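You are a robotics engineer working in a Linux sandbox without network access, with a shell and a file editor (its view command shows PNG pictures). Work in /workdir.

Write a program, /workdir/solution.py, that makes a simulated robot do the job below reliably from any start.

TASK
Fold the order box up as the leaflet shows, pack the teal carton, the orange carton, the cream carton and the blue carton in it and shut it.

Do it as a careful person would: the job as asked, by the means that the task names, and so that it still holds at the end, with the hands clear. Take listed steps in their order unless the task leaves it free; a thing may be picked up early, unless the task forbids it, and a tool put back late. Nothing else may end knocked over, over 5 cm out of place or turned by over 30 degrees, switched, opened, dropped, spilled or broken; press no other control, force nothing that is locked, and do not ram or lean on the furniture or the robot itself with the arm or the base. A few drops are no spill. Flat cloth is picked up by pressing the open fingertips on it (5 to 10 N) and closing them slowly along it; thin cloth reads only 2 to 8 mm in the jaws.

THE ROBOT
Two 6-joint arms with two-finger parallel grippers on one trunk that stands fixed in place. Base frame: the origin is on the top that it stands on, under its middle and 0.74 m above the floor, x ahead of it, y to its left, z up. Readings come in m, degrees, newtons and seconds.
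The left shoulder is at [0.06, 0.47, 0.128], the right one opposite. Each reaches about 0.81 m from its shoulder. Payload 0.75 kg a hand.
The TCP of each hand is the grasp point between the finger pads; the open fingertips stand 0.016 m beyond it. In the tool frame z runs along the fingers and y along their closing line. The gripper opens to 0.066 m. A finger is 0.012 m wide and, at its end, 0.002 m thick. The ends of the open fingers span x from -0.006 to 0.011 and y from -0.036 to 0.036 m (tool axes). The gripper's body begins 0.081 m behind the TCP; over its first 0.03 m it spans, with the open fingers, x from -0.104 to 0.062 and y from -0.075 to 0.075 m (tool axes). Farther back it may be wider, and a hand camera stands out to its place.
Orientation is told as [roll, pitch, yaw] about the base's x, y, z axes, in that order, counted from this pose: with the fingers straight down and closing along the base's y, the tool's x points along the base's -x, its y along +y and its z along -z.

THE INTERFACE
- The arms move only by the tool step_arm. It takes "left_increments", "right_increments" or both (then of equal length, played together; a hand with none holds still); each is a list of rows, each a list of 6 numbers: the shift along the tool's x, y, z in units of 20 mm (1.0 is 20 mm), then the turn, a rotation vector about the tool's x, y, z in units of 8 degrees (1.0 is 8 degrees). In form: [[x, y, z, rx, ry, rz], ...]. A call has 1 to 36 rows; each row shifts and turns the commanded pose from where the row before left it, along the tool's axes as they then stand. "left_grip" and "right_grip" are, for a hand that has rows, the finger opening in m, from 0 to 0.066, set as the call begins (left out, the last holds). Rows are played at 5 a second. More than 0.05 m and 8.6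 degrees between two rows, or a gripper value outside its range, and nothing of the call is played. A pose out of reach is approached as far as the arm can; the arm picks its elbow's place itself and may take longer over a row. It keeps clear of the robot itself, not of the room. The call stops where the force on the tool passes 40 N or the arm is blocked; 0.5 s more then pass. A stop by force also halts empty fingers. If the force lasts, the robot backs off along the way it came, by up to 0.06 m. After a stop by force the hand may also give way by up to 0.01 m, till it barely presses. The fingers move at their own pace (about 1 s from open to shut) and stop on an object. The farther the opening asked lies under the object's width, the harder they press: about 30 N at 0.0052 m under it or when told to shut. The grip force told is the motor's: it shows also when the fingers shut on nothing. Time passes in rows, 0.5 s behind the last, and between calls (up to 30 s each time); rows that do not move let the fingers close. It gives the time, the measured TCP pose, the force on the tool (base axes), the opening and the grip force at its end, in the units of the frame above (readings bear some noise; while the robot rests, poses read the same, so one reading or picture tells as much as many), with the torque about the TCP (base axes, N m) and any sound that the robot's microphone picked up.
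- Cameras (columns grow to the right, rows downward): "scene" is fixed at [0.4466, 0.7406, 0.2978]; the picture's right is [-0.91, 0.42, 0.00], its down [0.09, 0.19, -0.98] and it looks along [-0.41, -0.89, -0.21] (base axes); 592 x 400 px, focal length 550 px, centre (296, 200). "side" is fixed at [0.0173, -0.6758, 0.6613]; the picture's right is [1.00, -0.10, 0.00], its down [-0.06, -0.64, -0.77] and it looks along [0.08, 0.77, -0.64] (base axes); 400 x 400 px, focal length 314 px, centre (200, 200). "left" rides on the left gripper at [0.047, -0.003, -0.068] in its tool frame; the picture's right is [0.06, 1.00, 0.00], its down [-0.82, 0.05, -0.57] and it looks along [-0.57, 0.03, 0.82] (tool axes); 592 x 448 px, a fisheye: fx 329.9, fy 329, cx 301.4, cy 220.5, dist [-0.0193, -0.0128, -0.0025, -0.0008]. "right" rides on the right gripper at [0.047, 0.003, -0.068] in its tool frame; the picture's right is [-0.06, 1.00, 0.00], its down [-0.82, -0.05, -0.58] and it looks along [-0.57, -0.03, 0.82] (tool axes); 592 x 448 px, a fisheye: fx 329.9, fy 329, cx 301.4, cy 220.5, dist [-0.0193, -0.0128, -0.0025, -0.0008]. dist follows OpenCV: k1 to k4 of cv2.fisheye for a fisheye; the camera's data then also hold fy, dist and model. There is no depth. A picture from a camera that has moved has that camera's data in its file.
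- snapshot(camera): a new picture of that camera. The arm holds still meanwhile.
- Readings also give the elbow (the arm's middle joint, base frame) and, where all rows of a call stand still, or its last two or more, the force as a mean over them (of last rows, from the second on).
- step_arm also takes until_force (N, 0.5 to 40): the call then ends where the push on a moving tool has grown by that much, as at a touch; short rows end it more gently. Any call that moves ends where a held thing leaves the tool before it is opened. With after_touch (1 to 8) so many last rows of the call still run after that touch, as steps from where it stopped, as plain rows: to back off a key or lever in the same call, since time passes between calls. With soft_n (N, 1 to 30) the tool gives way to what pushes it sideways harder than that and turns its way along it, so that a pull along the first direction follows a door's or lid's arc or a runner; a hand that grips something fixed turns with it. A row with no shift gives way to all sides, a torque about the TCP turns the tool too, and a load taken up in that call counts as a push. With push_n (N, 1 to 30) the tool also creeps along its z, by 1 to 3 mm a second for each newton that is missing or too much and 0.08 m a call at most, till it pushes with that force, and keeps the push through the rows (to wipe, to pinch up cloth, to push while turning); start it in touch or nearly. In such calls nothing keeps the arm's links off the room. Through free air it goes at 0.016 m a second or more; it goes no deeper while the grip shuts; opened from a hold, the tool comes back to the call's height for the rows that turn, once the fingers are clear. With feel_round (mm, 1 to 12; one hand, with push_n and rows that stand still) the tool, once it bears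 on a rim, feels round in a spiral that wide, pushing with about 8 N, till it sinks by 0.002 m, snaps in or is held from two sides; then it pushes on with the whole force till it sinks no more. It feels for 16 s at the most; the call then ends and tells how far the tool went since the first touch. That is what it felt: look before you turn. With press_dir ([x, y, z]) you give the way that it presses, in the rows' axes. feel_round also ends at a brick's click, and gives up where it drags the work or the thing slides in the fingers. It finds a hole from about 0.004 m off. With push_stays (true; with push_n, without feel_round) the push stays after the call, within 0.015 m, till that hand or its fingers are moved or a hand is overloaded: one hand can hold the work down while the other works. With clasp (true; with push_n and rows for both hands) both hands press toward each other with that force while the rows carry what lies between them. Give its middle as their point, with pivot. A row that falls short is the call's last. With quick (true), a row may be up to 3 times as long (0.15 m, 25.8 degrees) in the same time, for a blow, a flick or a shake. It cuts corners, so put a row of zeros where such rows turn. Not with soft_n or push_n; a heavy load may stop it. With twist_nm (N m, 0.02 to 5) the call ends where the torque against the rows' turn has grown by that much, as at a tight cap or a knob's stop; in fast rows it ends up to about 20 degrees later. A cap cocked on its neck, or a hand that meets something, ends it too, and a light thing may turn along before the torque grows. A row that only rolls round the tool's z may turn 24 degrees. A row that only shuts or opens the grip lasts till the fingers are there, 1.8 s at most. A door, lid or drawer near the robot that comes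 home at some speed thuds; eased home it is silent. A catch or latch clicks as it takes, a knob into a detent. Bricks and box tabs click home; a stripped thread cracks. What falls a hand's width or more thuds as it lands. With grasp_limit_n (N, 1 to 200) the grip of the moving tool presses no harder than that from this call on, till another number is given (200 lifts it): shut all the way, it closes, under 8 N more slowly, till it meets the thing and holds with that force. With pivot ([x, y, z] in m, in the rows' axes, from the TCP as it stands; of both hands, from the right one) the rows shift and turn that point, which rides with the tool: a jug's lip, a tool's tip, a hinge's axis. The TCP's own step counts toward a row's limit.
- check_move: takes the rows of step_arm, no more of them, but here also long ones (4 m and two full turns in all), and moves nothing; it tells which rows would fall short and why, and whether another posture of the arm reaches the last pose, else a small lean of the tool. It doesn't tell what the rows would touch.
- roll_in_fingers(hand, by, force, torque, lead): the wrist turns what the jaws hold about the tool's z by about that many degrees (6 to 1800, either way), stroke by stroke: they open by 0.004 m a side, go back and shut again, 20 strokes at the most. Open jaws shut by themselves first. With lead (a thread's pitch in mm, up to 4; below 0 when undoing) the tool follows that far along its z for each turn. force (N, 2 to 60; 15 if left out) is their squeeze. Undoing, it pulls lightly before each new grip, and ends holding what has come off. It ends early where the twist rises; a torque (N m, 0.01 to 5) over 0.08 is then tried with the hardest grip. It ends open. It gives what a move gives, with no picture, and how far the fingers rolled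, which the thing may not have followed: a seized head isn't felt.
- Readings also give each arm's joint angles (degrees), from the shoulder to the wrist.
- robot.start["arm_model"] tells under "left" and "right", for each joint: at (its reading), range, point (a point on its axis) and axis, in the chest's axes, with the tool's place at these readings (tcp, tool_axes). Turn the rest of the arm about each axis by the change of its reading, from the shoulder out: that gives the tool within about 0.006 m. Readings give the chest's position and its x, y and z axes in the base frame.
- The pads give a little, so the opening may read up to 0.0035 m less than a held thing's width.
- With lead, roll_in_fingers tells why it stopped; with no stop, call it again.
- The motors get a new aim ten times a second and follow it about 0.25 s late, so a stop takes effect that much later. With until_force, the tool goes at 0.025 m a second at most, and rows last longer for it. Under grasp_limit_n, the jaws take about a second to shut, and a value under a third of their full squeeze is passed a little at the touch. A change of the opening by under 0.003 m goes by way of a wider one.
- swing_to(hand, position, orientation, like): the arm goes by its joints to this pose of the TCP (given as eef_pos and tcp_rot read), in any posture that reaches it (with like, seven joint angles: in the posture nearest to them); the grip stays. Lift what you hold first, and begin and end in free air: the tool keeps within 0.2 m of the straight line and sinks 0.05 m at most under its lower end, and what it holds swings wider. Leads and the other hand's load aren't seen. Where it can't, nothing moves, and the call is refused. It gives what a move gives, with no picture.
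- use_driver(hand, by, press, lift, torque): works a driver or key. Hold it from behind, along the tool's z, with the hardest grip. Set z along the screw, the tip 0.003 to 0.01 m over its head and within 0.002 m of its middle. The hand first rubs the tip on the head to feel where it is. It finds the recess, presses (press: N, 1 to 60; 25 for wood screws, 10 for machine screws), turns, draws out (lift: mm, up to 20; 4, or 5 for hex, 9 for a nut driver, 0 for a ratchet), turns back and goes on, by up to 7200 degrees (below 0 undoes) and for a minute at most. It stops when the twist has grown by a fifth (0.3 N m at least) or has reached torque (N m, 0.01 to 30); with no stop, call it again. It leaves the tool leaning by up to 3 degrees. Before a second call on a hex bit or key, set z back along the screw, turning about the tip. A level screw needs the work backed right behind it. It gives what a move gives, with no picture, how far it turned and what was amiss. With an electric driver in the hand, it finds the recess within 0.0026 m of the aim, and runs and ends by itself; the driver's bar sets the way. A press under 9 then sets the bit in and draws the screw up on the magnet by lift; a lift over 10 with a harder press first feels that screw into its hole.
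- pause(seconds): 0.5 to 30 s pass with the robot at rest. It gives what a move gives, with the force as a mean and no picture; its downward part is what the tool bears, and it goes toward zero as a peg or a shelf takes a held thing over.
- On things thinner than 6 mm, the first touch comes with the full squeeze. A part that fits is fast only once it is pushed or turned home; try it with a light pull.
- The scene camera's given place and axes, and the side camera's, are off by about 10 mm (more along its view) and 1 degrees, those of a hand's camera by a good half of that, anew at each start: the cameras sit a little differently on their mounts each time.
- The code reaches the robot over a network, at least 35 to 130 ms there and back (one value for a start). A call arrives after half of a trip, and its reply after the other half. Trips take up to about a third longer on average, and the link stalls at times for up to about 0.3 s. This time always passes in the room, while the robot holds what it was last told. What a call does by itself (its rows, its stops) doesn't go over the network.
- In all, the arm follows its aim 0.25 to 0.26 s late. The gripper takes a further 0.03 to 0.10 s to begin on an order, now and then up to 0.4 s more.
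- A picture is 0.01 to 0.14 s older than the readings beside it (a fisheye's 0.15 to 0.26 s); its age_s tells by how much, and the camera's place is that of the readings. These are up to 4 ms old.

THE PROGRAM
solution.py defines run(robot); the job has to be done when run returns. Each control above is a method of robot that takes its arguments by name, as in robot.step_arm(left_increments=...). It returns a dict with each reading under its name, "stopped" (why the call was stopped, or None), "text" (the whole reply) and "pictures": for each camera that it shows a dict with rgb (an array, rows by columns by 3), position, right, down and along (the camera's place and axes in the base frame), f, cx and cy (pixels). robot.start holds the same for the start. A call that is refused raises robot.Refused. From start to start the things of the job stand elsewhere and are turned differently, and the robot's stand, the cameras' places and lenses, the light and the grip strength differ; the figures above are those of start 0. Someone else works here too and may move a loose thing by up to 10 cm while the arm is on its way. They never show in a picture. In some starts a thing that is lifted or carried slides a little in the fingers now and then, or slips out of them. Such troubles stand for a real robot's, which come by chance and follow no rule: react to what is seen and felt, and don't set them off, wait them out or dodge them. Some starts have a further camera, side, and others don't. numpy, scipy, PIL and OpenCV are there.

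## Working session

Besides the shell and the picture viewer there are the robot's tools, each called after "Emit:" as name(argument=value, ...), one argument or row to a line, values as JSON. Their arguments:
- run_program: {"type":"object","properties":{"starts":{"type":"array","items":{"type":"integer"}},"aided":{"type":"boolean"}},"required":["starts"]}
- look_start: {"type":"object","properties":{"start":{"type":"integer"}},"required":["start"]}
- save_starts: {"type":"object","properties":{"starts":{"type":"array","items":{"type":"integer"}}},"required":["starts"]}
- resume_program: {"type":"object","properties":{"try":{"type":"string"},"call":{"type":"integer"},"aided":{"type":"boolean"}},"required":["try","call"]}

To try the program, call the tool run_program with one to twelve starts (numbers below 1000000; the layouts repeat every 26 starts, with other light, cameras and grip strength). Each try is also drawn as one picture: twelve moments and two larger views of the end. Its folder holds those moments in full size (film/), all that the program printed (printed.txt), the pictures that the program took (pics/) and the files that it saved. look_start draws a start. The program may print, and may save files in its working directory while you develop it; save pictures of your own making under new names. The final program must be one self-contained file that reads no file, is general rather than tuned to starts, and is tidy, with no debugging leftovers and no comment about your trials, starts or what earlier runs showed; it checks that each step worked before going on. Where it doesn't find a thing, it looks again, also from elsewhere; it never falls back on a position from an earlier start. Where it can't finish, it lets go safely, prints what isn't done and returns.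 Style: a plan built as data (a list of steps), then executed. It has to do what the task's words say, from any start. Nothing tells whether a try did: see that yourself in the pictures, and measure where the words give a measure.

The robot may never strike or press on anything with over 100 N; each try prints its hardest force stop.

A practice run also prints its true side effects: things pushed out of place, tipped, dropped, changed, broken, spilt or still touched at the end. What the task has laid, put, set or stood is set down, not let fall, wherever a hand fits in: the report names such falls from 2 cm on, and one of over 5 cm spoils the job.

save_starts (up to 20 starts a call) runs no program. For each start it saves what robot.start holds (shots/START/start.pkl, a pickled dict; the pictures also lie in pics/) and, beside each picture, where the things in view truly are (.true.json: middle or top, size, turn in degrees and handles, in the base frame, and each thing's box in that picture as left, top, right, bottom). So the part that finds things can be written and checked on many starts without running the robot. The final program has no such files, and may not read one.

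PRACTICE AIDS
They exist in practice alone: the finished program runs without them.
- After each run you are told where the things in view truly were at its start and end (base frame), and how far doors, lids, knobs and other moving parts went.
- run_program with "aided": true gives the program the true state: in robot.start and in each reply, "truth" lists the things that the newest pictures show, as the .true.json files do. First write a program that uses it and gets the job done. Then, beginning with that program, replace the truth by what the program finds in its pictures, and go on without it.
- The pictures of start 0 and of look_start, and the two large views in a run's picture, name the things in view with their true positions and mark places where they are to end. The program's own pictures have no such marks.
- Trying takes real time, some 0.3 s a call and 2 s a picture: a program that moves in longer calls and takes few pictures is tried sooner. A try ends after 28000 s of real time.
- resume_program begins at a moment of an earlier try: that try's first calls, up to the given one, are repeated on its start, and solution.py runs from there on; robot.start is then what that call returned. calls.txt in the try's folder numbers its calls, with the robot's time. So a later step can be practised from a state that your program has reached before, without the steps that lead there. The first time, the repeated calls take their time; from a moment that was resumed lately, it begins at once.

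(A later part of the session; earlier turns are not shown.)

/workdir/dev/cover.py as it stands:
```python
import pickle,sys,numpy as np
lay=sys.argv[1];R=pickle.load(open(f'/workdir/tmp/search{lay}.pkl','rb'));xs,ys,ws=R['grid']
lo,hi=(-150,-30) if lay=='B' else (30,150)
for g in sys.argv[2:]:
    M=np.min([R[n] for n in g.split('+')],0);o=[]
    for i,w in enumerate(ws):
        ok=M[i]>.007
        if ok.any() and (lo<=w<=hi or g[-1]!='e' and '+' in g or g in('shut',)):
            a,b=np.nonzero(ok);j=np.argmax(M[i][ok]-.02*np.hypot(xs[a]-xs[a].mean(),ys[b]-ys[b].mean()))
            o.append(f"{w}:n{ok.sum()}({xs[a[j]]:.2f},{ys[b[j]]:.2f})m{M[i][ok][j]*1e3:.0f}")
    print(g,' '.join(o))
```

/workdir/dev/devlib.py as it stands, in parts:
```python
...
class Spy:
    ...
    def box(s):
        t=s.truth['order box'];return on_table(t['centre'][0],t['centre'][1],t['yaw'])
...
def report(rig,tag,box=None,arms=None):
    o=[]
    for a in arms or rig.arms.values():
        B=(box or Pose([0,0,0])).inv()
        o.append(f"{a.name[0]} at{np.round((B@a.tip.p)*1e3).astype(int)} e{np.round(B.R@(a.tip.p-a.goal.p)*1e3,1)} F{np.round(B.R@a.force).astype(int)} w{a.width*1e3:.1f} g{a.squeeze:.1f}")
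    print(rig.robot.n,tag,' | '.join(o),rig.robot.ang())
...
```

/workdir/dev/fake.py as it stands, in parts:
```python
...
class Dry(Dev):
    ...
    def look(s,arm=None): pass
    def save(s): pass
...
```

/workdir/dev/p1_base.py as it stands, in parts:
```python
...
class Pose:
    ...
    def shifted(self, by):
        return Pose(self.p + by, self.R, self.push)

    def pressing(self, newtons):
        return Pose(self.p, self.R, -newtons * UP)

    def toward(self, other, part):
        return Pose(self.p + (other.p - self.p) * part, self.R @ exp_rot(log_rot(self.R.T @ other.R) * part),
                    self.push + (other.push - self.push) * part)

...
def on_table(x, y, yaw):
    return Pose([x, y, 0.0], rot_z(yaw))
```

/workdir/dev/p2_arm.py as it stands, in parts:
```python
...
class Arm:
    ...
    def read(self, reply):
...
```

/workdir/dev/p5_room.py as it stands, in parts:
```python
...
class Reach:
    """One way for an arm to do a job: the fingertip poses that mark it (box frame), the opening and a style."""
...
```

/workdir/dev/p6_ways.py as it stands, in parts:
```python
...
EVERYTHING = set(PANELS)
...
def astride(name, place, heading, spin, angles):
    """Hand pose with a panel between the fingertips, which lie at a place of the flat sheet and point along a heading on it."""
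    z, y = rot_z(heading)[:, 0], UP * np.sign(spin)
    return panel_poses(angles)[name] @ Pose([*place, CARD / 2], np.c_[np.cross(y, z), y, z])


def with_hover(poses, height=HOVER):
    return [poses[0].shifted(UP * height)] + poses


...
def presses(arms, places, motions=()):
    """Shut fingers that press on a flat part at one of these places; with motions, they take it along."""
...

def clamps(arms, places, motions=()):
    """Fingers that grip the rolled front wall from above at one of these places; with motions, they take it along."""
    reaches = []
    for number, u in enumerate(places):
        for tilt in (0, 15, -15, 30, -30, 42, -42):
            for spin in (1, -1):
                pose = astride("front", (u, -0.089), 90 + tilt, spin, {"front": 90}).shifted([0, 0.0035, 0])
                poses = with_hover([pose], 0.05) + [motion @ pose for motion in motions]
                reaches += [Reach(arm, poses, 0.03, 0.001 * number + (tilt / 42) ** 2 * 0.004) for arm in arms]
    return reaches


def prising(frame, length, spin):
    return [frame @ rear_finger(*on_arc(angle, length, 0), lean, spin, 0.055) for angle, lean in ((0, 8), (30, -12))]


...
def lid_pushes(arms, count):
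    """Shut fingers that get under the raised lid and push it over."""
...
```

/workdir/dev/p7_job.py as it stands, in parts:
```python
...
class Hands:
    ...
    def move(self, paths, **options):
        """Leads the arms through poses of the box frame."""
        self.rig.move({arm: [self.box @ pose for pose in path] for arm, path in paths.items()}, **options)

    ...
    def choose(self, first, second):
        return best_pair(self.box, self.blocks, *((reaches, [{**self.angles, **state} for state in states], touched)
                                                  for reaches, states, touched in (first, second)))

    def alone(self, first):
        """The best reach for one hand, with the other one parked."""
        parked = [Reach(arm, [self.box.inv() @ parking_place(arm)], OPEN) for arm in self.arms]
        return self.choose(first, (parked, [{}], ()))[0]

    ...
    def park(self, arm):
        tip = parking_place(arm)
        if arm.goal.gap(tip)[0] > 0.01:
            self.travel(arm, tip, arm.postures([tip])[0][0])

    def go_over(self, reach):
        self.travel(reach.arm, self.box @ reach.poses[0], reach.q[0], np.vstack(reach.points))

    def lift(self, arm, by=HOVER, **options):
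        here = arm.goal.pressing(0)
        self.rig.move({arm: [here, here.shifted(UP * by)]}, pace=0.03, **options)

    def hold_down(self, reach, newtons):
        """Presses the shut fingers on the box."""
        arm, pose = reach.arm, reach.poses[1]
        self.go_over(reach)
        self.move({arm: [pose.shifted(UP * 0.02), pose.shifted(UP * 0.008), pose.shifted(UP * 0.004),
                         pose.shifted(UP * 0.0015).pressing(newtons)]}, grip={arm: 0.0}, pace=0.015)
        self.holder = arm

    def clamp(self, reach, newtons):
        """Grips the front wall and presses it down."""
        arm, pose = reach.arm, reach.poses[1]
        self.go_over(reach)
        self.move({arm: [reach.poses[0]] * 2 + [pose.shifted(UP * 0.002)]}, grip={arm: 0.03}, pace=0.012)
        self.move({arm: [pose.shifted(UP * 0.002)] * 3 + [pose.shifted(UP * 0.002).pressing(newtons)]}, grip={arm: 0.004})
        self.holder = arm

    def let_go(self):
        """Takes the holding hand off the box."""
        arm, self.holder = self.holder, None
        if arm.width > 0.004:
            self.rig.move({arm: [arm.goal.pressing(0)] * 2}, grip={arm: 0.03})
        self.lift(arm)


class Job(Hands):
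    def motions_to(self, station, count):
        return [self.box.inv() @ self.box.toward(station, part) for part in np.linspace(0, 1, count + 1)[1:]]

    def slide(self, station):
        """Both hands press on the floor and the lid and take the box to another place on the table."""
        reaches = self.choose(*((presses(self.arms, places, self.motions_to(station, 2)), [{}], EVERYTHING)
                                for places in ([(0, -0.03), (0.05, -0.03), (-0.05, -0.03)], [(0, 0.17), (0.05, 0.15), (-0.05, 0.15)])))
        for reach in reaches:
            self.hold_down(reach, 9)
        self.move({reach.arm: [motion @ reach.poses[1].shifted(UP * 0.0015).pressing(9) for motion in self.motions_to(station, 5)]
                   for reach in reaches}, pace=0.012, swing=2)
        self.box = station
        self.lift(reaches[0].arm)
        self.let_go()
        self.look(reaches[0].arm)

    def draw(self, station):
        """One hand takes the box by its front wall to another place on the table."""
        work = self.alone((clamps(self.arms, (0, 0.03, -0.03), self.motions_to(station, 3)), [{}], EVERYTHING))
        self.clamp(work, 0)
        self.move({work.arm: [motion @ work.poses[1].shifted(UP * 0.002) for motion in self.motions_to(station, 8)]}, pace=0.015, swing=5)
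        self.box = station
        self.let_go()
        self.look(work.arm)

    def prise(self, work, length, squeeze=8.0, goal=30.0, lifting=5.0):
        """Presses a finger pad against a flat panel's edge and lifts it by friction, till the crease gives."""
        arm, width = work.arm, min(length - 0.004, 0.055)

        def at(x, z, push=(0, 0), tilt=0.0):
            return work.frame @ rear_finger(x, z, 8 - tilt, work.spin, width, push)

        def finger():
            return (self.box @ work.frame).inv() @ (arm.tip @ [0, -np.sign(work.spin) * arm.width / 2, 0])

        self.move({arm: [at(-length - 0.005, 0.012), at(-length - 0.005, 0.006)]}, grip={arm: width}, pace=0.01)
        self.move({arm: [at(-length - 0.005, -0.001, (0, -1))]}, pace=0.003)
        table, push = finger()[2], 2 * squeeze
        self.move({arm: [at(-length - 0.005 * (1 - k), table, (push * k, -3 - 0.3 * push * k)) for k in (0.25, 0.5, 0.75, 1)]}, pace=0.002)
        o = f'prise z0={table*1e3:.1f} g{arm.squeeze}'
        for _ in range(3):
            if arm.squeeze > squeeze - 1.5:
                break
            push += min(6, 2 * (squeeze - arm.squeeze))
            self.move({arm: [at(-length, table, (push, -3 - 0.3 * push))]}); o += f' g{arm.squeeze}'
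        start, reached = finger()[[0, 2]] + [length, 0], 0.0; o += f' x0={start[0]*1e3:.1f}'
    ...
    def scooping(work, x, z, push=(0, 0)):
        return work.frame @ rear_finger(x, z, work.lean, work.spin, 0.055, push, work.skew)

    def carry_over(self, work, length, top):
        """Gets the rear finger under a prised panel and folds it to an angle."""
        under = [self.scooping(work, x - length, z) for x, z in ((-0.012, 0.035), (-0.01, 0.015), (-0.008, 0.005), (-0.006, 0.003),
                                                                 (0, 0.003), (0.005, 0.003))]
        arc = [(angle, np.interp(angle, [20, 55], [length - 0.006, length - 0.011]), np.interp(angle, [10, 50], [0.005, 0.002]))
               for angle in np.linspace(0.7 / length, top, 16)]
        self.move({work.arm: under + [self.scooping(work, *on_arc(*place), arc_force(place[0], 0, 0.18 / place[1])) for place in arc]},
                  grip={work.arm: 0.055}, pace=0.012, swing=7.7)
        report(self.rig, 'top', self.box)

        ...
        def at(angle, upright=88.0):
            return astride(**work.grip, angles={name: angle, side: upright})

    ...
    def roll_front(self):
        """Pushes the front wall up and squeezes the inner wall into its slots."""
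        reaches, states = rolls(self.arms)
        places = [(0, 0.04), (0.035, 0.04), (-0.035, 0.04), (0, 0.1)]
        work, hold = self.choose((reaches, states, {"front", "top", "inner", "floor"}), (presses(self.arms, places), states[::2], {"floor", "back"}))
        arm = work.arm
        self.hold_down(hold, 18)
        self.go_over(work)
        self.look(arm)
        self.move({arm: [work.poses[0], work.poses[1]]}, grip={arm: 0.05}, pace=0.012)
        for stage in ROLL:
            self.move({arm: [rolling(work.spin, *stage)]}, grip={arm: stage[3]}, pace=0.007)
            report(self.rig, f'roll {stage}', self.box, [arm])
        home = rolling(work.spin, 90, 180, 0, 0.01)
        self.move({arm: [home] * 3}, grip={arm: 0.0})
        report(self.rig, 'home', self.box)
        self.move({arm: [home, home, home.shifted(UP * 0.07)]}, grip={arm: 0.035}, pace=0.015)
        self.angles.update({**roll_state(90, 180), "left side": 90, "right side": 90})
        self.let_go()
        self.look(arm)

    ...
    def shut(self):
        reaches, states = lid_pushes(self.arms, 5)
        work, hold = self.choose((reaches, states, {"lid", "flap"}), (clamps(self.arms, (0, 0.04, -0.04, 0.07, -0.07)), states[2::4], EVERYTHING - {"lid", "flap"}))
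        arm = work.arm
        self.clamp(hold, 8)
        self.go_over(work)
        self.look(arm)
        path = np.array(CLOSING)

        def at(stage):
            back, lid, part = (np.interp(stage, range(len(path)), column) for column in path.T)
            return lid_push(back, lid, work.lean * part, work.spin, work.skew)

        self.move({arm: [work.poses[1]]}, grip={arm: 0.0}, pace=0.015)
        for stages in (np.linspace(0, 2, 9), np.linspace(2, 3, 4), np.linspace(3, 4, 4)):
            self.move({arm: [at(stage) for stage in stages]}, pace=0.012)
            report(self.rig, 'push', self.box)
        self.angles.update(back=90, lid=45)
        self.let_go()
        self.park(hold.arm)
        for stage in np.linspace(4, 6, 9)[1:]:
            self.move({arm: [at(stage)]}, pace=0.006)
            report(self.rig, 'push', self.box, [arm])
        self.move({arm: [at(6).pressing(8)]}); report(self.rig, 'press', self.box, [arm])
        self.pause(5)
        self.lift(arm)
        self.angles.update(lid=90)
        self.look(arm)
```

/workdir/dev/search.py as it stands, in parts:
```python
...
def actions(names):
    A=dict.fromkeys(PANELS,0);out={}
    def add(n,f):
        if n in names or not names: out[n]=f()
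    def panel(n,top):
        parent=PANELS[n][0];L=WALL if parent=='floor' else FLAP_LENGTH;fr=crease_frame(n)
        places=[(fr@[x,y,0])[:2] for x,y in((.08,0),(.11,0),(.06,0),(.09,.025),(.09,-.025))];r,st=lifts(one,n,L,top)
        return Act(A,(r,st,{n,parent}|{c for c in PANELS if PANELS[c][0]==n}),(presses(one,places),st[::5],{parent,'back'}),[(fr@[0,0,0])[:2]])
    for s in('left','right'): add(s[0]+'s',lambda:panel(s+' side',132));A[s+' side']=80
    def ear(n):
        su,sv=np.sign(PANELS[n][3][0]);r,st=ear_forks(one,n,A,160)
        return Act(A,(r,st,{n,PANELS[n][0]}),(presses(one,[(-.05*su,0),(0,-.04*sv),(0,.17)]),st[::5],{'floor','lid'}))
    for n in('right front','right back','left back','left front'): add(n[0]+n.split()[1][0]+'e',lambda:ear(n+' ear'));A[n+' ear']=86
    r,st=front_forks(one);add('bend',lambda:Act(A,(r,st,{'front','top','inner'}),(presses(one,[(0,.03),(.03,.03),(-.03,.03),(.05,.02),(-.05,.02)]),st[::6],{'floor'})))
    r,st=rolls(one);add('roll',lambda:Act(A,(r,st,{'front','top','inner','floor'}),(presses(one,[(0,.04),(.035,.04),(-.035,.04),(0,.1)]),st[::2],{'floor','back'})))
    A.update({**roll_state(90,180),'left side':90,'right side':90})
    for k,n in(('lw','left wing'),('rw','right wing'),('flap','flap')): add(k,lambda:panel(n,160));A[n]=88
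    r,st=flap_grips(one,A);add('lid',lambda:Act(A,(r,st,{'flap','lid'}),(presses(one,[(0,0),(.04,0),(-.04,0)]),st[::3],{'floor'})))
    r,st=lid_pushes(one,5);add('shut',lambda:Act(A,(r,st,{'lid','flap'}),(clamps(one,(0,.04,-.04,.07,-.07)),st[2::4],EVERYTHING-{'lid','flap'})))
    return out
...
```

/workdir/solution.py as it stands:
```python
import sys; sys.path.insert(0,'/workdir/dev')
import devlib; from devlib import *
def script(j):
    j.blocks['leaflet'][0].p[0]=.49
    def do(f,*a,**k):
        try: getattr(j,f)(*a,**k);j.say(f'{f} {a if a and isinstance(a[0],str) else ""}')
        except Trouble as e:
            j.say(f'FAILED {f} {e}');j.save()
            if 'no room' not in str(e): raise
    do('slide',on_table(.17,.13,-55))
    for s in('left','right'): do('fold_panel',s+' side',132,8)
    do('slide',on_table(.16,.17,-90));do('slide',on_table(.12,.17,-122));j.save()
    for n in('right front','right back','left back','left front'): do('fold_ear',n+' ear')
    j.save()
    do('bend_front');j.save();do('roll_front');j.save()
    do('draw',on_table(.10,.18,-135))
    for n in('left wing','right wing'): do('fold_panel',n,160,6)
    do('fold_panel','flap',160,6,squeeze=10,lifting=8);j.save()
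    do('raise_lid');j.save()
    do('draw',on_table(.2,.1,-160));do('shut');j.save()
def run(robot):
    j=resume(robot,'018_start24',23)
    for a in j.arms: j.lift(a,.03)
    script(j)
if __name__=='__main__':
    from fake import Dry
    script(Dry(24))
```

```bash
cd /workdir; python3 - <<'E'
s=open('dev/p7_job.py').read()
s=s.replace('''        self.let_go()
        self.park(hold.arm)
''','''        out = hold.poses[1].shifted(-0.05 * hold.poses[1].R[:, 2])
        self.move({hold.arm: [hold.poses[1]] * 2 + [out, out.shifted([0, -0.05, 0.01])]}, grip={hold.arm: 0.025})
        self.holder = None
''')
open('dev/p7_job.py','w').write(s)
E
python3 solution.py | tail -4
```

```text
   use l 25 joints c0 [  0 -68  19] z[ 0.  0. -1.] x[-1.  0. -0.] || r 25 joints c0 [290 530 200] z[ 0.  0. -1.] x[ 0.7 -0.7  0. ] gap 40
## 213 draw  t=466 cpu=29
   use r 19 joints c0 [  0 263  54] z[ 0.  -0.9 -0.5] x[-0.   0.5 -0.9] || l 20 robot c7 [ 70 -68  19] z[-0.7  0.  -0.7] x[ 0.7  0.  -0.7] gap 40
## 230 FAILED shut the right arm does not reach [0.19 0.13 0.09] (joints [ 76.  63.  10.   6.  98. -33.]) t=499 cpu=30
Traceback (most recent call last):
  File "/workdir/solution.py", line 27, in <module>
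    script(Dry(24))
    ~~~~~~^^^^^^^^^
  File "/workdir/solution.py", line 20, in script
    do('draw',on_table(.2,.1,-160));do('shut');j.save()
                                    ~~^^^^^^^^
  File "/workdir/solution.py", line 6, in do
    try: getattr(j,f)(*a,**k);j.say(f'{f} {a if a and isinstance(a[0],str) else ""}')
         ~~~~~~~~~~~~^^^^^^^^
  File "/workdir/dev/p7_job.py", line 330, in shut
    self.move({arm: [at(stage)]}, pace=0.006)
    ~~~~~~~~~^^^^^^^^^^^^^^^^^^^^^^^^^^^^^^^^
  File "/workdir/dev/p7_job.py", line 15, in move
    self.rig.move({arm: [self.box @ pose for pose in path] for arm, path in paths.items()}, **options)
    ~~~~~~~~~~~~~^^^^^^^^^^^^^^^^^^^^^^^^^^^^^^^^^^^^^^^^^^^^^^^^^^^^^^^^^^^^^^^^^^^^^^^^^^^^^^^^^^^^^
  File "/workdir/dev/p2_arm.py", line 185, in move
    plans = {arm: arm.commands_for(tips[arm] + [last[arm]] * wait) for arm in paths}
                  ~~~~~~~~~~~~~~~~^^^^^^^^^^^^^^^^^^^^^^^^^^^^^^^^
  File "/workdir/dev/p2_arm.py", line 138, in commands_for
    q = self.joints_for(tip, q, way)
  File "/workdir/dev/p2_arm.py", line 81, in joints_for
    raise Trouble(f"the {self.name} arm does not reach {np.round(tip.p, 3)} (joints {np.degrees(q).round()})")
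devlib.Trouble: the right arm does not reach [0.19 0.13 0.09] (joints [ 76.  63.  10.   6.  98. -33.])
```

Emit:
resume_program(
  try="018_start24",
  call=23,
  aided=true,
)

```text
start 24: the program crashed; ended at 76 s after 32 calls; force stops 1, the hardest at 40 N; side effects: order is still touched; picture: runs/033_start24/film.png
truly, at the start (base frame, m): order box middle [0.165, 0.116, 0.002], turned -100.0 degrees; teal carton middle [0.073, -0.147, 0.014], turned -93.0 degrees; order box inside top [0.167, 0.116, 0.003], turned -100.0 degrees; orange carton middle [0.064, -0.226, 0.013], turned -99.0 degrees; cream carton middle [0.165, -0.157, 0.013], turned -99.0 degrees; blue carton middle [0.156, -0.237, 0.014], turned -93.0 degrees; order box left back ear middle [0.28, 0.218, 0.002], turned to 0.0 degrees (shut 90.0, open 0.0); order box left lid wing middle [0.37, 0.191, 0.002], turned to 0.0 degrees (shut 90.0, open 0.0); order box left side middle [0.186, 0.235, 0.002], turned to 0.0 degrees (shut 90.0, open 0.0); order box left front ear middle [0.09, 0.252, 0.002], turned to -0.0 degrees (shut 90.0, open 0.0); order box lid middle [0.348, 0.084, 0.002], turned to 0.0 degrees (shut 90.0, open 0.0); order box back wall middle [0.259, 0.099, 0.002], turned to -0.0 degrees (shut 90.0, open 0.0)
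truly, at the end (base frame, m): order box middle [0.175, 0.124, 0.002], turned -84.0 degrees; teal carton middle [0.073, -0.147, 0.014], turned -93.0 degrees; order box inside top [0.177, 0.125, 0.003], turned -84.0 degrees; orange carton middle [0.064, -0.226, 0.013], turned -99.0 degrees; cream carton middle [0.165, -0.157, 0.013], turned -99.0 degrees; blue carton middle [0.156, -0.237, 0.014], turned -93.0 degrees; order box left side middle [0.162, 0.244, 0.005], turned to 8.3 degrees (shut 90.0, open 0.0); order box right side middle [0.189, 0.005, 0.002], turned to 0.2 degrees (shut 90.0, open 0.0); order box back wall middle [0.271, 0.135, 0.002], turned to 0.0 degrees (shut 90.0, open 0.0); order box left back ear middle [0.256, 0.255, 0.005], turned to 0.2 degrees (shut 90.0, open 0.0); order box left front ear middle [0.065, 0.233, 0.005], turned to 0.1 degrees (shut 90.0, open 0.0); order box front wall middle [0.08, 0.114, 0.002], turned to 0.1 degrees (shut 90.0, open 0.0); order box wall top middle [0.053, 0.111, 0.002], turned to -0.0 degrees (shut 90.0, open 0.0); order box right back ear middle [0.284, 0.016, 0.002], turned to 0.2 degrees (shut 90.0, open 0.0); order box right front ear middle [0.092, -0.006, 0.002], turned to 0.1 degrees (shut 90.0, open 0.0); order box inner wall middle [0.026, 0.108, 0.002], turned to -0.0 degrees (shut 90.0, open 0.0)
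truly, parts that move: order box left back ear turns from 90 (shut) to 0 (open) degrees: 0 at the start, 0 to 0.2 on the way, 0.2 at the end; order box left lid wing turns from 90 (shut) to 0 (open) degrees: 0 at the start, 0 to 0.4 on the way, 0.4 at the end; order box left side turns from 90 (shut) to 0 (open) degrees: 0 at the start, 0 to 28.1 on the way, 8.3 at the end; order box left front ear turns from 90 (shut) to 0 (open) degrees: -0 at the start, -0 to 0.1 on the way, 0.1 at the end; order box lid turns from 90 (shut) to 0 (open) degrees: 0 at the start, 0 to 0.1 on the way, 0.1 at the end; order box back wall turns from 90 (shut) to 0 (open) degrees: -0 at the start, -0 to 0.1 on the way, 0 at the end; order box right back ear turns from 90 (shut) to 0 (open) degrees: 0 at the start, 0 to 0.2 on the way, 0.2 at the end; order box right lid wing turns from 90 (shut) to 0 (open) degrees: 0 at the start, 0 to 0 on the way, 0 at the end
4, 0.002] -83.0 t0 ls=8
  !! 55 ['stopped in row 11 (left hand): the force on the tool passed its limit at 40 N (the readings are from after the stop); the commanded pose is now the measured one']
## 55 FAILED fold_panel a move was cut short: stopped in row 11 (left hand): the force on the tool passed its limit at 40 N (the readings are from after the stop); the commanded pose is now the measured one box [0.175, 0.124, 0.002] -84.0 t0 ls=8
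STATE 55
Traceback (most recent call last):
  File "solution.py", line 24, in run
    script(j)
    ~~~~~~^^^
  File "solution.py", line 11, in script
    for s in('left','right'): do('fold_panel',s+' side',132,8)
                              ~~^^^^^^^^^^^^^^^^^^^^^^^^^^^^^^
  File "solution.py", line 6, in do
    try: getattr(j,f)(*a,**k);j.say(f'{f} {a if a and isinstance(a[0],str) else ""}')
         ~~~~~~~~~~~~^^^^^^^^
  File "/workdir/dev/p7_job.py", line 207, in fold_panel
    self.carry_over(work, length, top)
    ~~~~~~~~~~~~~~~^^^^^^^^^^^^^^^^^^^
  File "/workdir/dev/p7_job.py", line 195, in carry_over
    self.move({work.arm: under + [self.scooping(work, *on_arc(*place), arc_force(place[0], 0, 0.18 / place[1])) for place in arc]},
    ~~~~~~~~~^^^^^^^^^^^^^^^^^^^^^^^^^^^^^^^^^^^^^^^^^^^^^^^^^^^^^^^^^^^^^^^^^^^^^^^^^^^^^^^^^^^^^^^^^^^^^^^^^^^^^^^^^^^^^^^^^^^^^^
  File "/workdir/dev/p7_job.py", line 15, in move
    self.rig.move({arm: [self.box @ pose for pose in path] for arm, path in paths.items()}, **options)
    ~~~~~~~~~~~~~^^^^^^^^^^^^^^^^^^^^^^^^^^^^^^^^^^^^^^^^^^^^^^^^^^^^^^^^^^^^^^^^^^^^^^^^^^^^^^^^^^^^^
  File "/workdir/dev/p2_arm.py", line 187, in move
    self.play({arm: plan[first:first + 36] for arm, plan in plans.items()}, grip or {}, options)
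    ~~~~~~~~~^^^^^^^^^^^^^^^^^^^^^^^^^^^^^^^^^^^^^^^^^^^^^^^^^^^^^^^^^^^^^^^^^^^^^^^^^^^^^^^^^^^
  File "/workdir/dev/p2_arm.py", line 205, in play
    raise Trouble(f"a move was cut short: {reply['stopped'] or 'out of reach'}")
devlib.Trouble: a move was cut short: stopped in row 11 (left hand): the force on the tool passed its limit at 40 N (the readings are from after the stop); the commanded pose is now the measured one
```

```bash
cd /workdir; cut -c1-260 runs/033_start24/printed.txt | head -8; cat runs/033_start24/calls.txt | tail -32 | tr '\n' ' '
```

```text
   use r 24 joints c3 [  0 -30   3] z[-0.4  0.2 -0.9] x[ 0.8 -0.4 -0.5] || l 25 joints c0 [  0 170   3] z[ 0.  0. -1.] x[-0.9 -0.5  0. ] gap 27
## 33 slide  box [0.174, 0.126, 0.002] -83.0 t0 
   use l 12 joints c2 [-117    0    5] z[ 0.1  0.  -1. ] x[-0. -1. -0.] || r 22 joints c5 [13  0  3] z[-0.5  0.  -0.9] x[-0.9 -0.   0.5] gap 19
prise z0=1.4 g6.1 g6.0 g8.9 x0=2.1 |0 g10.1 |3 g8.9 |8 g8.1 |12 g7.6 |16 g8.8 |19 g7.7 |24 g7.8 |26 g8.0 |28 g8.4 |38 g0.1 N18 box [0.175, 0.124, 0.002] -83.0 t0 ls=8
  !! 55 ['stopped in row 11 (left hand): the force on the tool passed its limit at 40 N (the readings are from after the stop); the commanded pose is now the measured one']
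## 55 FAILED fold_panel a move was cut short: stopped in row 11 (left hand): the force on the tool passed its limit at 40 N (the readings are from after the stop); the commanded pose is now the measured one box [0.175, 0.124, 0.002] -84.0 t0 ls=8
STATE 55
Traceback (most recent call last):
24 28.8 s step_arm 25 29.8 s step_arm 26 33.3 s swing_to 27 35.3 s step_arm 28 36.6 s swing_to 29 38.6 s step_arm 30 44.2 s step_arm 31 45.8 s step_arm 32 47.4 s step_arm 33 47.5 s snapshot 34 50.9 s swing_to 35 53.3 s step_arm 36 54.8 s swing_to 37 54.8 s snapshot 38 56.8 s step_arm 39 58.0 s step_arm 40 59.6 s step_arm 41 60.4 s step_arm 42 61.1 s step_arm 43 62.6 s step_arm 44 63.6 s step_arm 45 64.4 s step_arm 46 65.2 s step_arm 47 66.0 s step_arm 48 66.7 s step_arm 49 67.5 s step_arm 50 68.5 s step_arm 51 69.5 s step_arm 52 70.5 s step_arm 53 73.7 s step_arm 54 73.7 s snapshot 55 76.4 s step_arm 
```

```bash
cd /workdir
python3 - <<'E'
s=open('dev/p7_job.py').read()
a=s.index('    def hold_down(');b=s.index('    def clamp(')
s=s[:a]+'''    def land(self, arm, path, **options):
        """Comes down gently on the last pose of a path; returns how much higher than that it has come to rest."""
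        end = path[-1]
        self.move({arm: path[:-1] + [end.shifted(UP * z) for z in (0.016, 0.008, 0.004, 0.001)] + [end.shifted(UP * -0.002).pressing(1)]},
                  pace=0.015, **options)
        return arm.tip.p[2] - (self.box @ end).p[2]

    def hold_down(self, reach, newtons):
        """Presses the shut fingers on the box; returns their pose."""
        self.go_over(reach)
        pose = reach.poses[1]
        pose = pose.shifted(UP * self.land(reach.arm, [pose], grip={reach.arm: 0.0})).pressing(newtons)
        self.move({reach.arm: [pose]})
        self.holder = reach.arm
        return pose

'''+s[b:]
a=s.index('    def slide(');b=s.index('    def prise(')
s=s[:a]+'''    def slide(self, station):
        """Both hands press on the floor and the lid and take the box to another place on the table."""
        reaches = self.choose(*((presses(self.arms, places, self.motions_to(station, 2)), [{}], EVERYTHING)
                                for places in ([(0, -0.03), (0.05, -0.03), (-0.05, -0.03)], [(0, 0.22), (0.05, 0.2), (-0.05, 0.2)])))
        ways = [self.motions_to(station, 1)[0] @ reach.poses[1].p - reach.poses[1].p for reach in reaches]
        farther = np.argmax(np.linalg.norm(ways, axis=1))
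        poses = [self.hold_down(reach, 14 if i == farther else 6) for i, reach in enumerate(reaches)]
        report(self.rig, 'slide', self.box)
        self.move({reach.arm: [motion @ pose for motion in self.motions_to(station, 5)] for reach, pose in zip(reaches, poses)},
                  pace=0.012, swing=3)
        report(self.rig, 'slid', station)
        self.box = station
        self.lift(reaches[0].arm)
        self.let_go()
        self.look(reaches[0].arm)

    def draw(self, *stations):
        """One hand takes the box by a wall along some places on the table."""
        way = [self.box.inv() @ a.toward(b, part) for a, b in zip((self.box,) + stations, stations) for part in (0.25, 0.5, 0.75, 1)]
        work = self.alone((clamps(self.arms, self.angles, way[1::2]), [{}], EVERYTHING))
        self.clamp(work, 0)
        self.move({work.arm: [motion @ work.poses[1].shifted(UP * 0.002) for motion in way]}, pace=0.015, swing=5)
        self.box = stations[-1]
        self.let_go()
        self.look(work.arm)

'''+s[b:]
s=s.replace('''grip={arm: 0.004})
        self.holder = arm''','''grip={arm: 0.0})
        self.holder = arm''')
s=s.replace('''        if arm.width > 0.004:
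''','''        if arm.width > 0.0008:
''')
s=s.replace('''        self.move({arm: [at(-length - 0.005, 0.012), at(-length - 0.005, 0.006)]}, grip={arm: width}, pace=0.01)
        self.move({arm: [at(-length - 0.005, -0.001, (0, -1))]}, pace=0.003)
''','''        self.land(arm, [at(-length - 0.005, 0.001)], grip={arm: width})
''')
a=s.index('        under = [self.scooping');b=s.index('        arc = [')
s=s[:a]+'''        table = self.land(work.arm, [self.scooping(work, -length - 0.012, 0.035), self.scooping(work, -length - 0.005, 0.0015)],
                          grip={work.arm: 0.055}, swing=7.7)
        report(self.rig, f'land {table*1e3:.1f}', self.box, [work.arm])
        under = [self.scooping(work, x - length, z + table) for x, z in ((-0.004, 0.003), (-0.001, 0.004), (0.002, 0.005), (0.005, 0.006))]
'''+s[b:]
s=s.replace("np.linspace(0.7 / length, top, 16)]","np.linspace(0.85 / length, top, 16)]")
s=s.replace('''                  grip={work.arm: 0.055}, pace=0.012, swing=7.7)
        report(self.rig, 'top\'''','''                  pace=0.012)
        report(self.rig, 'top\'''')
s=s.replace("clamps(self.arms, (0, 0.04, -0.04, 0.07, -0.07))","clamps(self.arms, self.angles)")
s=s.replace("lid_pushes(self.arms, 5)","lid_pushes(self.arms, 7)").replace("states[2::4], EVERYTHING","states[2:7:4], EVERYTHING")
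open('dev/p7_job.py','w').write(s)
s=open('dev/p6_ways.py').read()
a=s.index('def clamps(');b=s.index('def prising(')
s=s[:a]+'''def clamps(arms, angles, motions=()):
    """Fingers that grip a wall from above: the rolled front wall, or else a side. With motions, they take it along."""
    if angles["top"] + angles["inner"] > 160:
        grips = [("front", (u, -0.095), 90, 0.0035) for u in (0, 0.04, -0.04, 0.07, -0.07)]
    else:
        grips = [(name, (su * 0.123, v), 90 + 90 * su, 0) for v in (0, 0.035, -0.035)
                 for name, su in (("left side", -1), ("right side", 1)) if angles[name] > 50]
    reaches = []
    for number, (name, place, heading, inward) in enumerate(grips):
        for tilt in (0, 15, -15, 30, -30, 42, -42):
            for spin in (1, -1):
                pose = astride(name, place, heading + tilt, spin, angles).shifted([0, inward, 0])
                poses = with_hover([pose], 0.045) + [motion @ pose for motion in motions]
                reaches += [Reach(arm, poses, 0.03, 0.0005 * number + (tilt / 42) ** 2 * 0.004) for arm in arms]
    return reaches


'''+s[b:]
open('dev/p6_ways.py','w').write(s)
s=open('solution.py').read()
a=s.index("    do('slide'");b=s.index("    for n in('right front'")
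s=s[:a]+'''    do('slide',on_table(.15,.14,-75))
    do('fold_panel','left side',132,8);do('draw',on_table(.17,.13,-52));do('fold_panel','right side',132,8)
    do('draw',on_table(.16,.17,-90),on_table(.12,.17,-122));j.save()
'''+s[b:]
s=s.replace("on_table(.2,.1,-160)","on_table(.2,.1,-145)")
open('solution.py','w').write(s)
E
sed -i 's/clamps(one,(0,.04,-.04,.07,-.07)),st\[2::4\]/clamps(one,A),st[2:7:4]/; s/lid_pushes(one,5)/lid_pushes(one,7)/' dev/search.py
python3 solution.py 2>&1 | cut -c1-200 | grep -v use; export OMP_NUM_THREADS=1; python3 dev/search.py B shut; python3 dev/cover.py B shut
```

```text
## 11 slide  t=20 cpu=3
## 31 fold_panel ('left side', 132, 8) t=62 cpu=3
## 36 draw  t=71 cpu=3
## 57 fold_panel ('right side', 132, 8) t=115 cpu=5
## 62 draw  t=128 cpu=5
## 71 fold_ear ('right front ear',) t=151 cpu=6
## 80 fold_ear ('right back ear',) t=175 cpu=8
## 90 fold_ear ('left back ear',) t=200 cpu=9
## 100 fold_ear ('left front ear',) t=225 cpu=10
## 122 bend_front  t=270 cpu=11
## 138 roll_front  t=294 cpu=12
## 143 draw  t=301 cpu=12
## 163 fold_panel ('left wing', 160, 6) t=342 cpu=14
## 183 fold_panel ('right wing', 160, 6) t=383 cpu=19
## 206 fold_panel ('flap', 160, 6) t=428 cpu=22
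## 215 raise_lid  t=450 cpu=23
## 220 draw  t=459 cpu=23
   best l -12 joints c7 [  0 263  54] z[ 0.5 -0.6 -0.6] x[-0.8 -0.6 -0. ] 0
   best r -6 joints c0 [  0 263  54] z[ 0.  -0.9 -0.5] x[-0.   0.5 -0.9] 0
## 220 FAILED shut there is no room for both hands t=459 cpu=23
B shut 30 6 ok 0 yaws [] 16s
shut -180:n27(0.24,0.02)m9 -165:n17(0.22,0.02)m9 -150:n16(0.20,0.06)m9 -135:n11(0.18,0.06)m9 -120:n6(0.04,0.20)m9 -60:n21(0.14,0.20)m9 -45:n85(0.18,0.14)m9 -30:n91(0.18,0.10)m9 -15:n54(0.22,0.06)m9 0:n45(0.32,0.06)m9 15:n66(0.30,0.08)m9 30:n25(0.32,0.12)m9 60:n6(0.18,0.14)m9 75:n62(0.28,0.14)m9 90:n85(0.22,0.18)m9 105:n44(0.16,0.20)m9 120:n4(0.06,0.22)m9 135:n7(0.26,0.00)m9 150:n18(0.26,0.00)m9 165:n29(0.26,0.02)m9
```

```bash
cd /workdir; sed -i "s/do('draw',on_table(.2,.1,-145))/do('draw',on_table(.15,.15,-90),on_table(.19,.10,-35))/" solution.py; python3 solution.py 2>&1 | cut -c1-200 | tail -5
```

```text
## 215 raise_lid  t=450 cpu=23
   use l 25 joints c0 [  0 -68  25] z[ 0.  0. -1.] x[-1.  0. -0.] || r 25 joints c0 [290 530 200] z[ 0.  0. -1.] x[ 0.7 -0.7  0. ] gap 40
## 221 draw  t=464 cpu=23
   use l 25 joints c2 [  0 263  54] z[ 0.3 -0.8 -0.5] x[-0.2  0.5 -0.9] || r 8 flap c6 [ 70 -68  25] z[-0.7  0.  -0.7] x[-0.7 -0.   0.7] gap 23
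## 241 shut  t=503 cpu=25
```

Emit:
resume_program(
  try="018_start24",
  call=23,
  aided=true,
)

```text
start 24: the program crashed; ended at 113 s after 65 calls; force stops 0; side effects: order is still touched; picture: runs/034_start24/film.png
truly, at the start (base frame, m): order box middle [0.165, 0.116, 0.002], turned -100.0 degrees; teal carton middle [0.073, -0.147, 0.014], turned -93.0 degrees; order box inside top [0.167, 0.116, 0.003], turned -100.0 degrees; orange carton middle [0.064, -0.226, 0.013], turned -99.0 degrees; cream carton middle [0.165, -0.157, 0.013], turned -99.0 degrees; blue carton middle [0.156, -0.237, 0.014], turned -93.0 degrees; order box left back ear middle [0.28, 0.218, 0.002], turned to 0.0 degrees (shut 90.0, open 0.0); order box left lid wing middle [0.37, 0.191, 0.002], turned to 0.0 degrees (shut 90.0, open 0.0); order box left side middle [0.186, 0.235, 0.002], turned to 0.0 degrees (shut 90.0, open 0.0); order box left front ear middle [0.09, 0.252, 0.002], turned to -0.0 degrees (shut 90.0, open 0.0); order box lid middle [0.348, 0.084, 0.002], turned to 0.0 degrees (shut 90.0, open 0.0); order box back wall middle [0.259, 0.099, 0.002], turned to -0.0 degrees (shut 90.0, open 0.0)
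truly, at the end (base frame, m): order box middle [0.161, 0.137, 0.002], turned -85.0 degrees; teal carton middle [0.073, -0.147, 0.014], turned -93.0 degrees; order box inside top [0.162, 0.137, 0.003], turned -85.0 degrees; orange carton middle [0.064, -0.226, 0.013], turned -99.0 degrees; cream carton middle [0.165, -0.157, 0.013], turned -99.0 degrees; blue carton middle [0.156, -0.237, 0.014], turned -93.0 degrees; order box left side middle [0.15, 0.257, 0.007], turned to 12.8 degrees (shut 90.0, open 0.0); order box back wall middle [0.256, 0.146, 0.002], turned to 0.1 degrees (shut 90.0, open 0.0); order box right side middle [0.171, 0.017, 0.002], turned to 0.2 degrees (shut 90.0, open 0.0); order box front wall middle [0.065, 0.129, 0.002], turned to 0.0 degrees (shut 90.0, open 0.0); order box left back ear middle [0.245, 0.265, 0.007], turned to 0.2 degrees (shut 90.0, open 0.0); order box left front ear middle [0.053, 0.248, 0.007], turned to 0.0 degrees (shut 90.0, open 0.0); order box wall top middle [0.038, 0.126, 0.002], turned to 0.0 degrees (shut 90.0, open 0.0); order box right back ear middle [0.266, 0.026, 0.002], turned to 0.3 degrees (shut 90.0, open 0.0); order box right front ear middle [0.074, 0.009, 0.002], turned to 0.0 degrees (shut 90.0, open 0.0); order box inner wall middle [0.011, 0.124, 0.002], turned to -0.0 degrees (shut 90.0, open 0.0)
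truly, parts that move: order box left back ear turns from 90 (shut) to 0 (open) degrees: 0 at the start, 0 to 0.2 on the way, 0.2 at the end; order box left lid wing turns from 90 (shut) to 0 (open) degrees: 0 at the start, 0 to 0.3 on the way, 0.3 at the end; order box left side turns from 90 (shut) to 0 (open) degrees: 0 at the start, 0 to 35.5 on the way, 12.8 at the end; order box left front ear turns from 90 (shut) to 0 (open) degrees: -0 at the start, -0 to -0 on the way, 0 at the end; order box lid turns from 90 (shut) to 0 (open) degrees: 0 at the start, 0 to 0 on the way, 0 at the end; order box back wall turns from 90 (shut) to 0 (open) degrees: -0 at the start, -0 to 0.1 on the way, 0.1 at the end; order box right back ear turns from 90 (shut) to 0 (open) degrees: 0 at the start, 0 to 0.3 on the way, 0.3 at the end; order box right lid wing turns from 90 (shut) to 0 (open) degrees: 0 at the start, 0 to 0.4 on the way, 0.4 at the end
   use r 25 joints c3 [ 50 -30   3] z[-0.3  0.  -1. ] x[-0. -1. -0.] || l 23 joints c0 [  0 220   3] z[ 0.  0. -1.] x[-0.9 -0.5  0. ] gap 29
31 slide l at[ -1 219   2] e[-1.1 -1.2 -0.2] F[-5 -4 17] w0.0 g23.6 | r at[ 51 -33   3] e[ 1.1 -2.8 -0.1] F[ 0 -1  8] w0.0 g25.7 box [0.165, 0.116, 0.002] -100.0 t0 
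32 slid l at[  7 215   3] e[ 6.9 -5.4  0.4] F[12  4 10] w0.0 g23.1 | r at[ 48 -36   3] e[-2.  -5.9 -0.3] F[ 9 -6  7] w0.0 g26.1 box [0.156, 0.142, 0.002] -84.0 t0 
## 35 slide  box [0.157, 0.144, 0.002] -84.0 t0 
   use l 12 joints c5 [-117    0    5] z[ 0.1  0.  -1. ] x[-0. -1. -0.] || r 17 joints c5 [13  0  3] z[-0.5  0.  -0.9] x[-0.9 -0.   0.5] gap 19
prise z0=1.3 g4.4 g6.3 g8.4 x0=6.2 |0 g11.4 |3 g9.8 |8 g7.9 |12 g8.3 |16 g8.1 |26 g0.0 N19 box [0.16, 0.138, 0.002] -85.0 t0 ls=1
prise z0=1.2 g4.5 g7.6 x0=1.4 |0 g9.5 |1 g8.5 |7 g8.2 |10 g8.7 |15 g8.2 |25 g0.1 N16 box [0.16, 0.138, 0.002] -85.0 t0 ls=2
prise z0=1.3 g4.5 g7.9 x0=1.8 |0 g9.6 |2 g8.9 |8 g7.4 |12 g9.0 |15 g8.6 |22 g0.2 N15 box [0.16, 0.138, 0.002] -85.0 t0 ls=2
prise z0=1.1 g5.6 g6.7 x0=2.2 |0 g9.2 |2 g7.7 |8 g8.5 |12 g9.0 |15 g7.9 |19 g7.9 |22 g8.5 |26 g8.1 |29 g7.4 |34 g7.9 N17 box [0.161, 0.137, 0.002] -85.0 t0 ls=13
## 88 FAILED fold_panel the left side does not come up box [0.161, 0.137, 0.002] -85.0 t0 ls=13
STATE 88
Traceback (most recent call last):
  File "solution.py", line 24, in run
    script(j)
    ~~~~~~^^^
  File "solution.py", line 11, in script
    do('fold_panel','left side',132,8);do('draw',on_table(.17,.13,-52));do('fold_panel','right side',132,8)
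    ~~^^^^^^^^^^^^^^^^^^^^^^^^^^^^^^^^
  File "solution.py", line 6, in do
    try: getattr(j,f)(*a,**k);j.say(f'{f} {a if a and isinstance(a[0],str) else ""}')
         ~~~~~~~~~~~~^^^^^^^^
  File "/workdir/dev/p7_job.py", line 219, in fold_panel
    self.prise_up(name, length, work, hold, **style)
    ~~~~~~~~~~~~~^^^^^^^^^^^^^^^^^^^^^^^^^^^^^^^^^^^
  File "/workdir/dev/p7_job.py", line 194, in prise_up
    raise Trouble(f"the {name} does not come up")
devlib.Trouble: the left side does not come up
```

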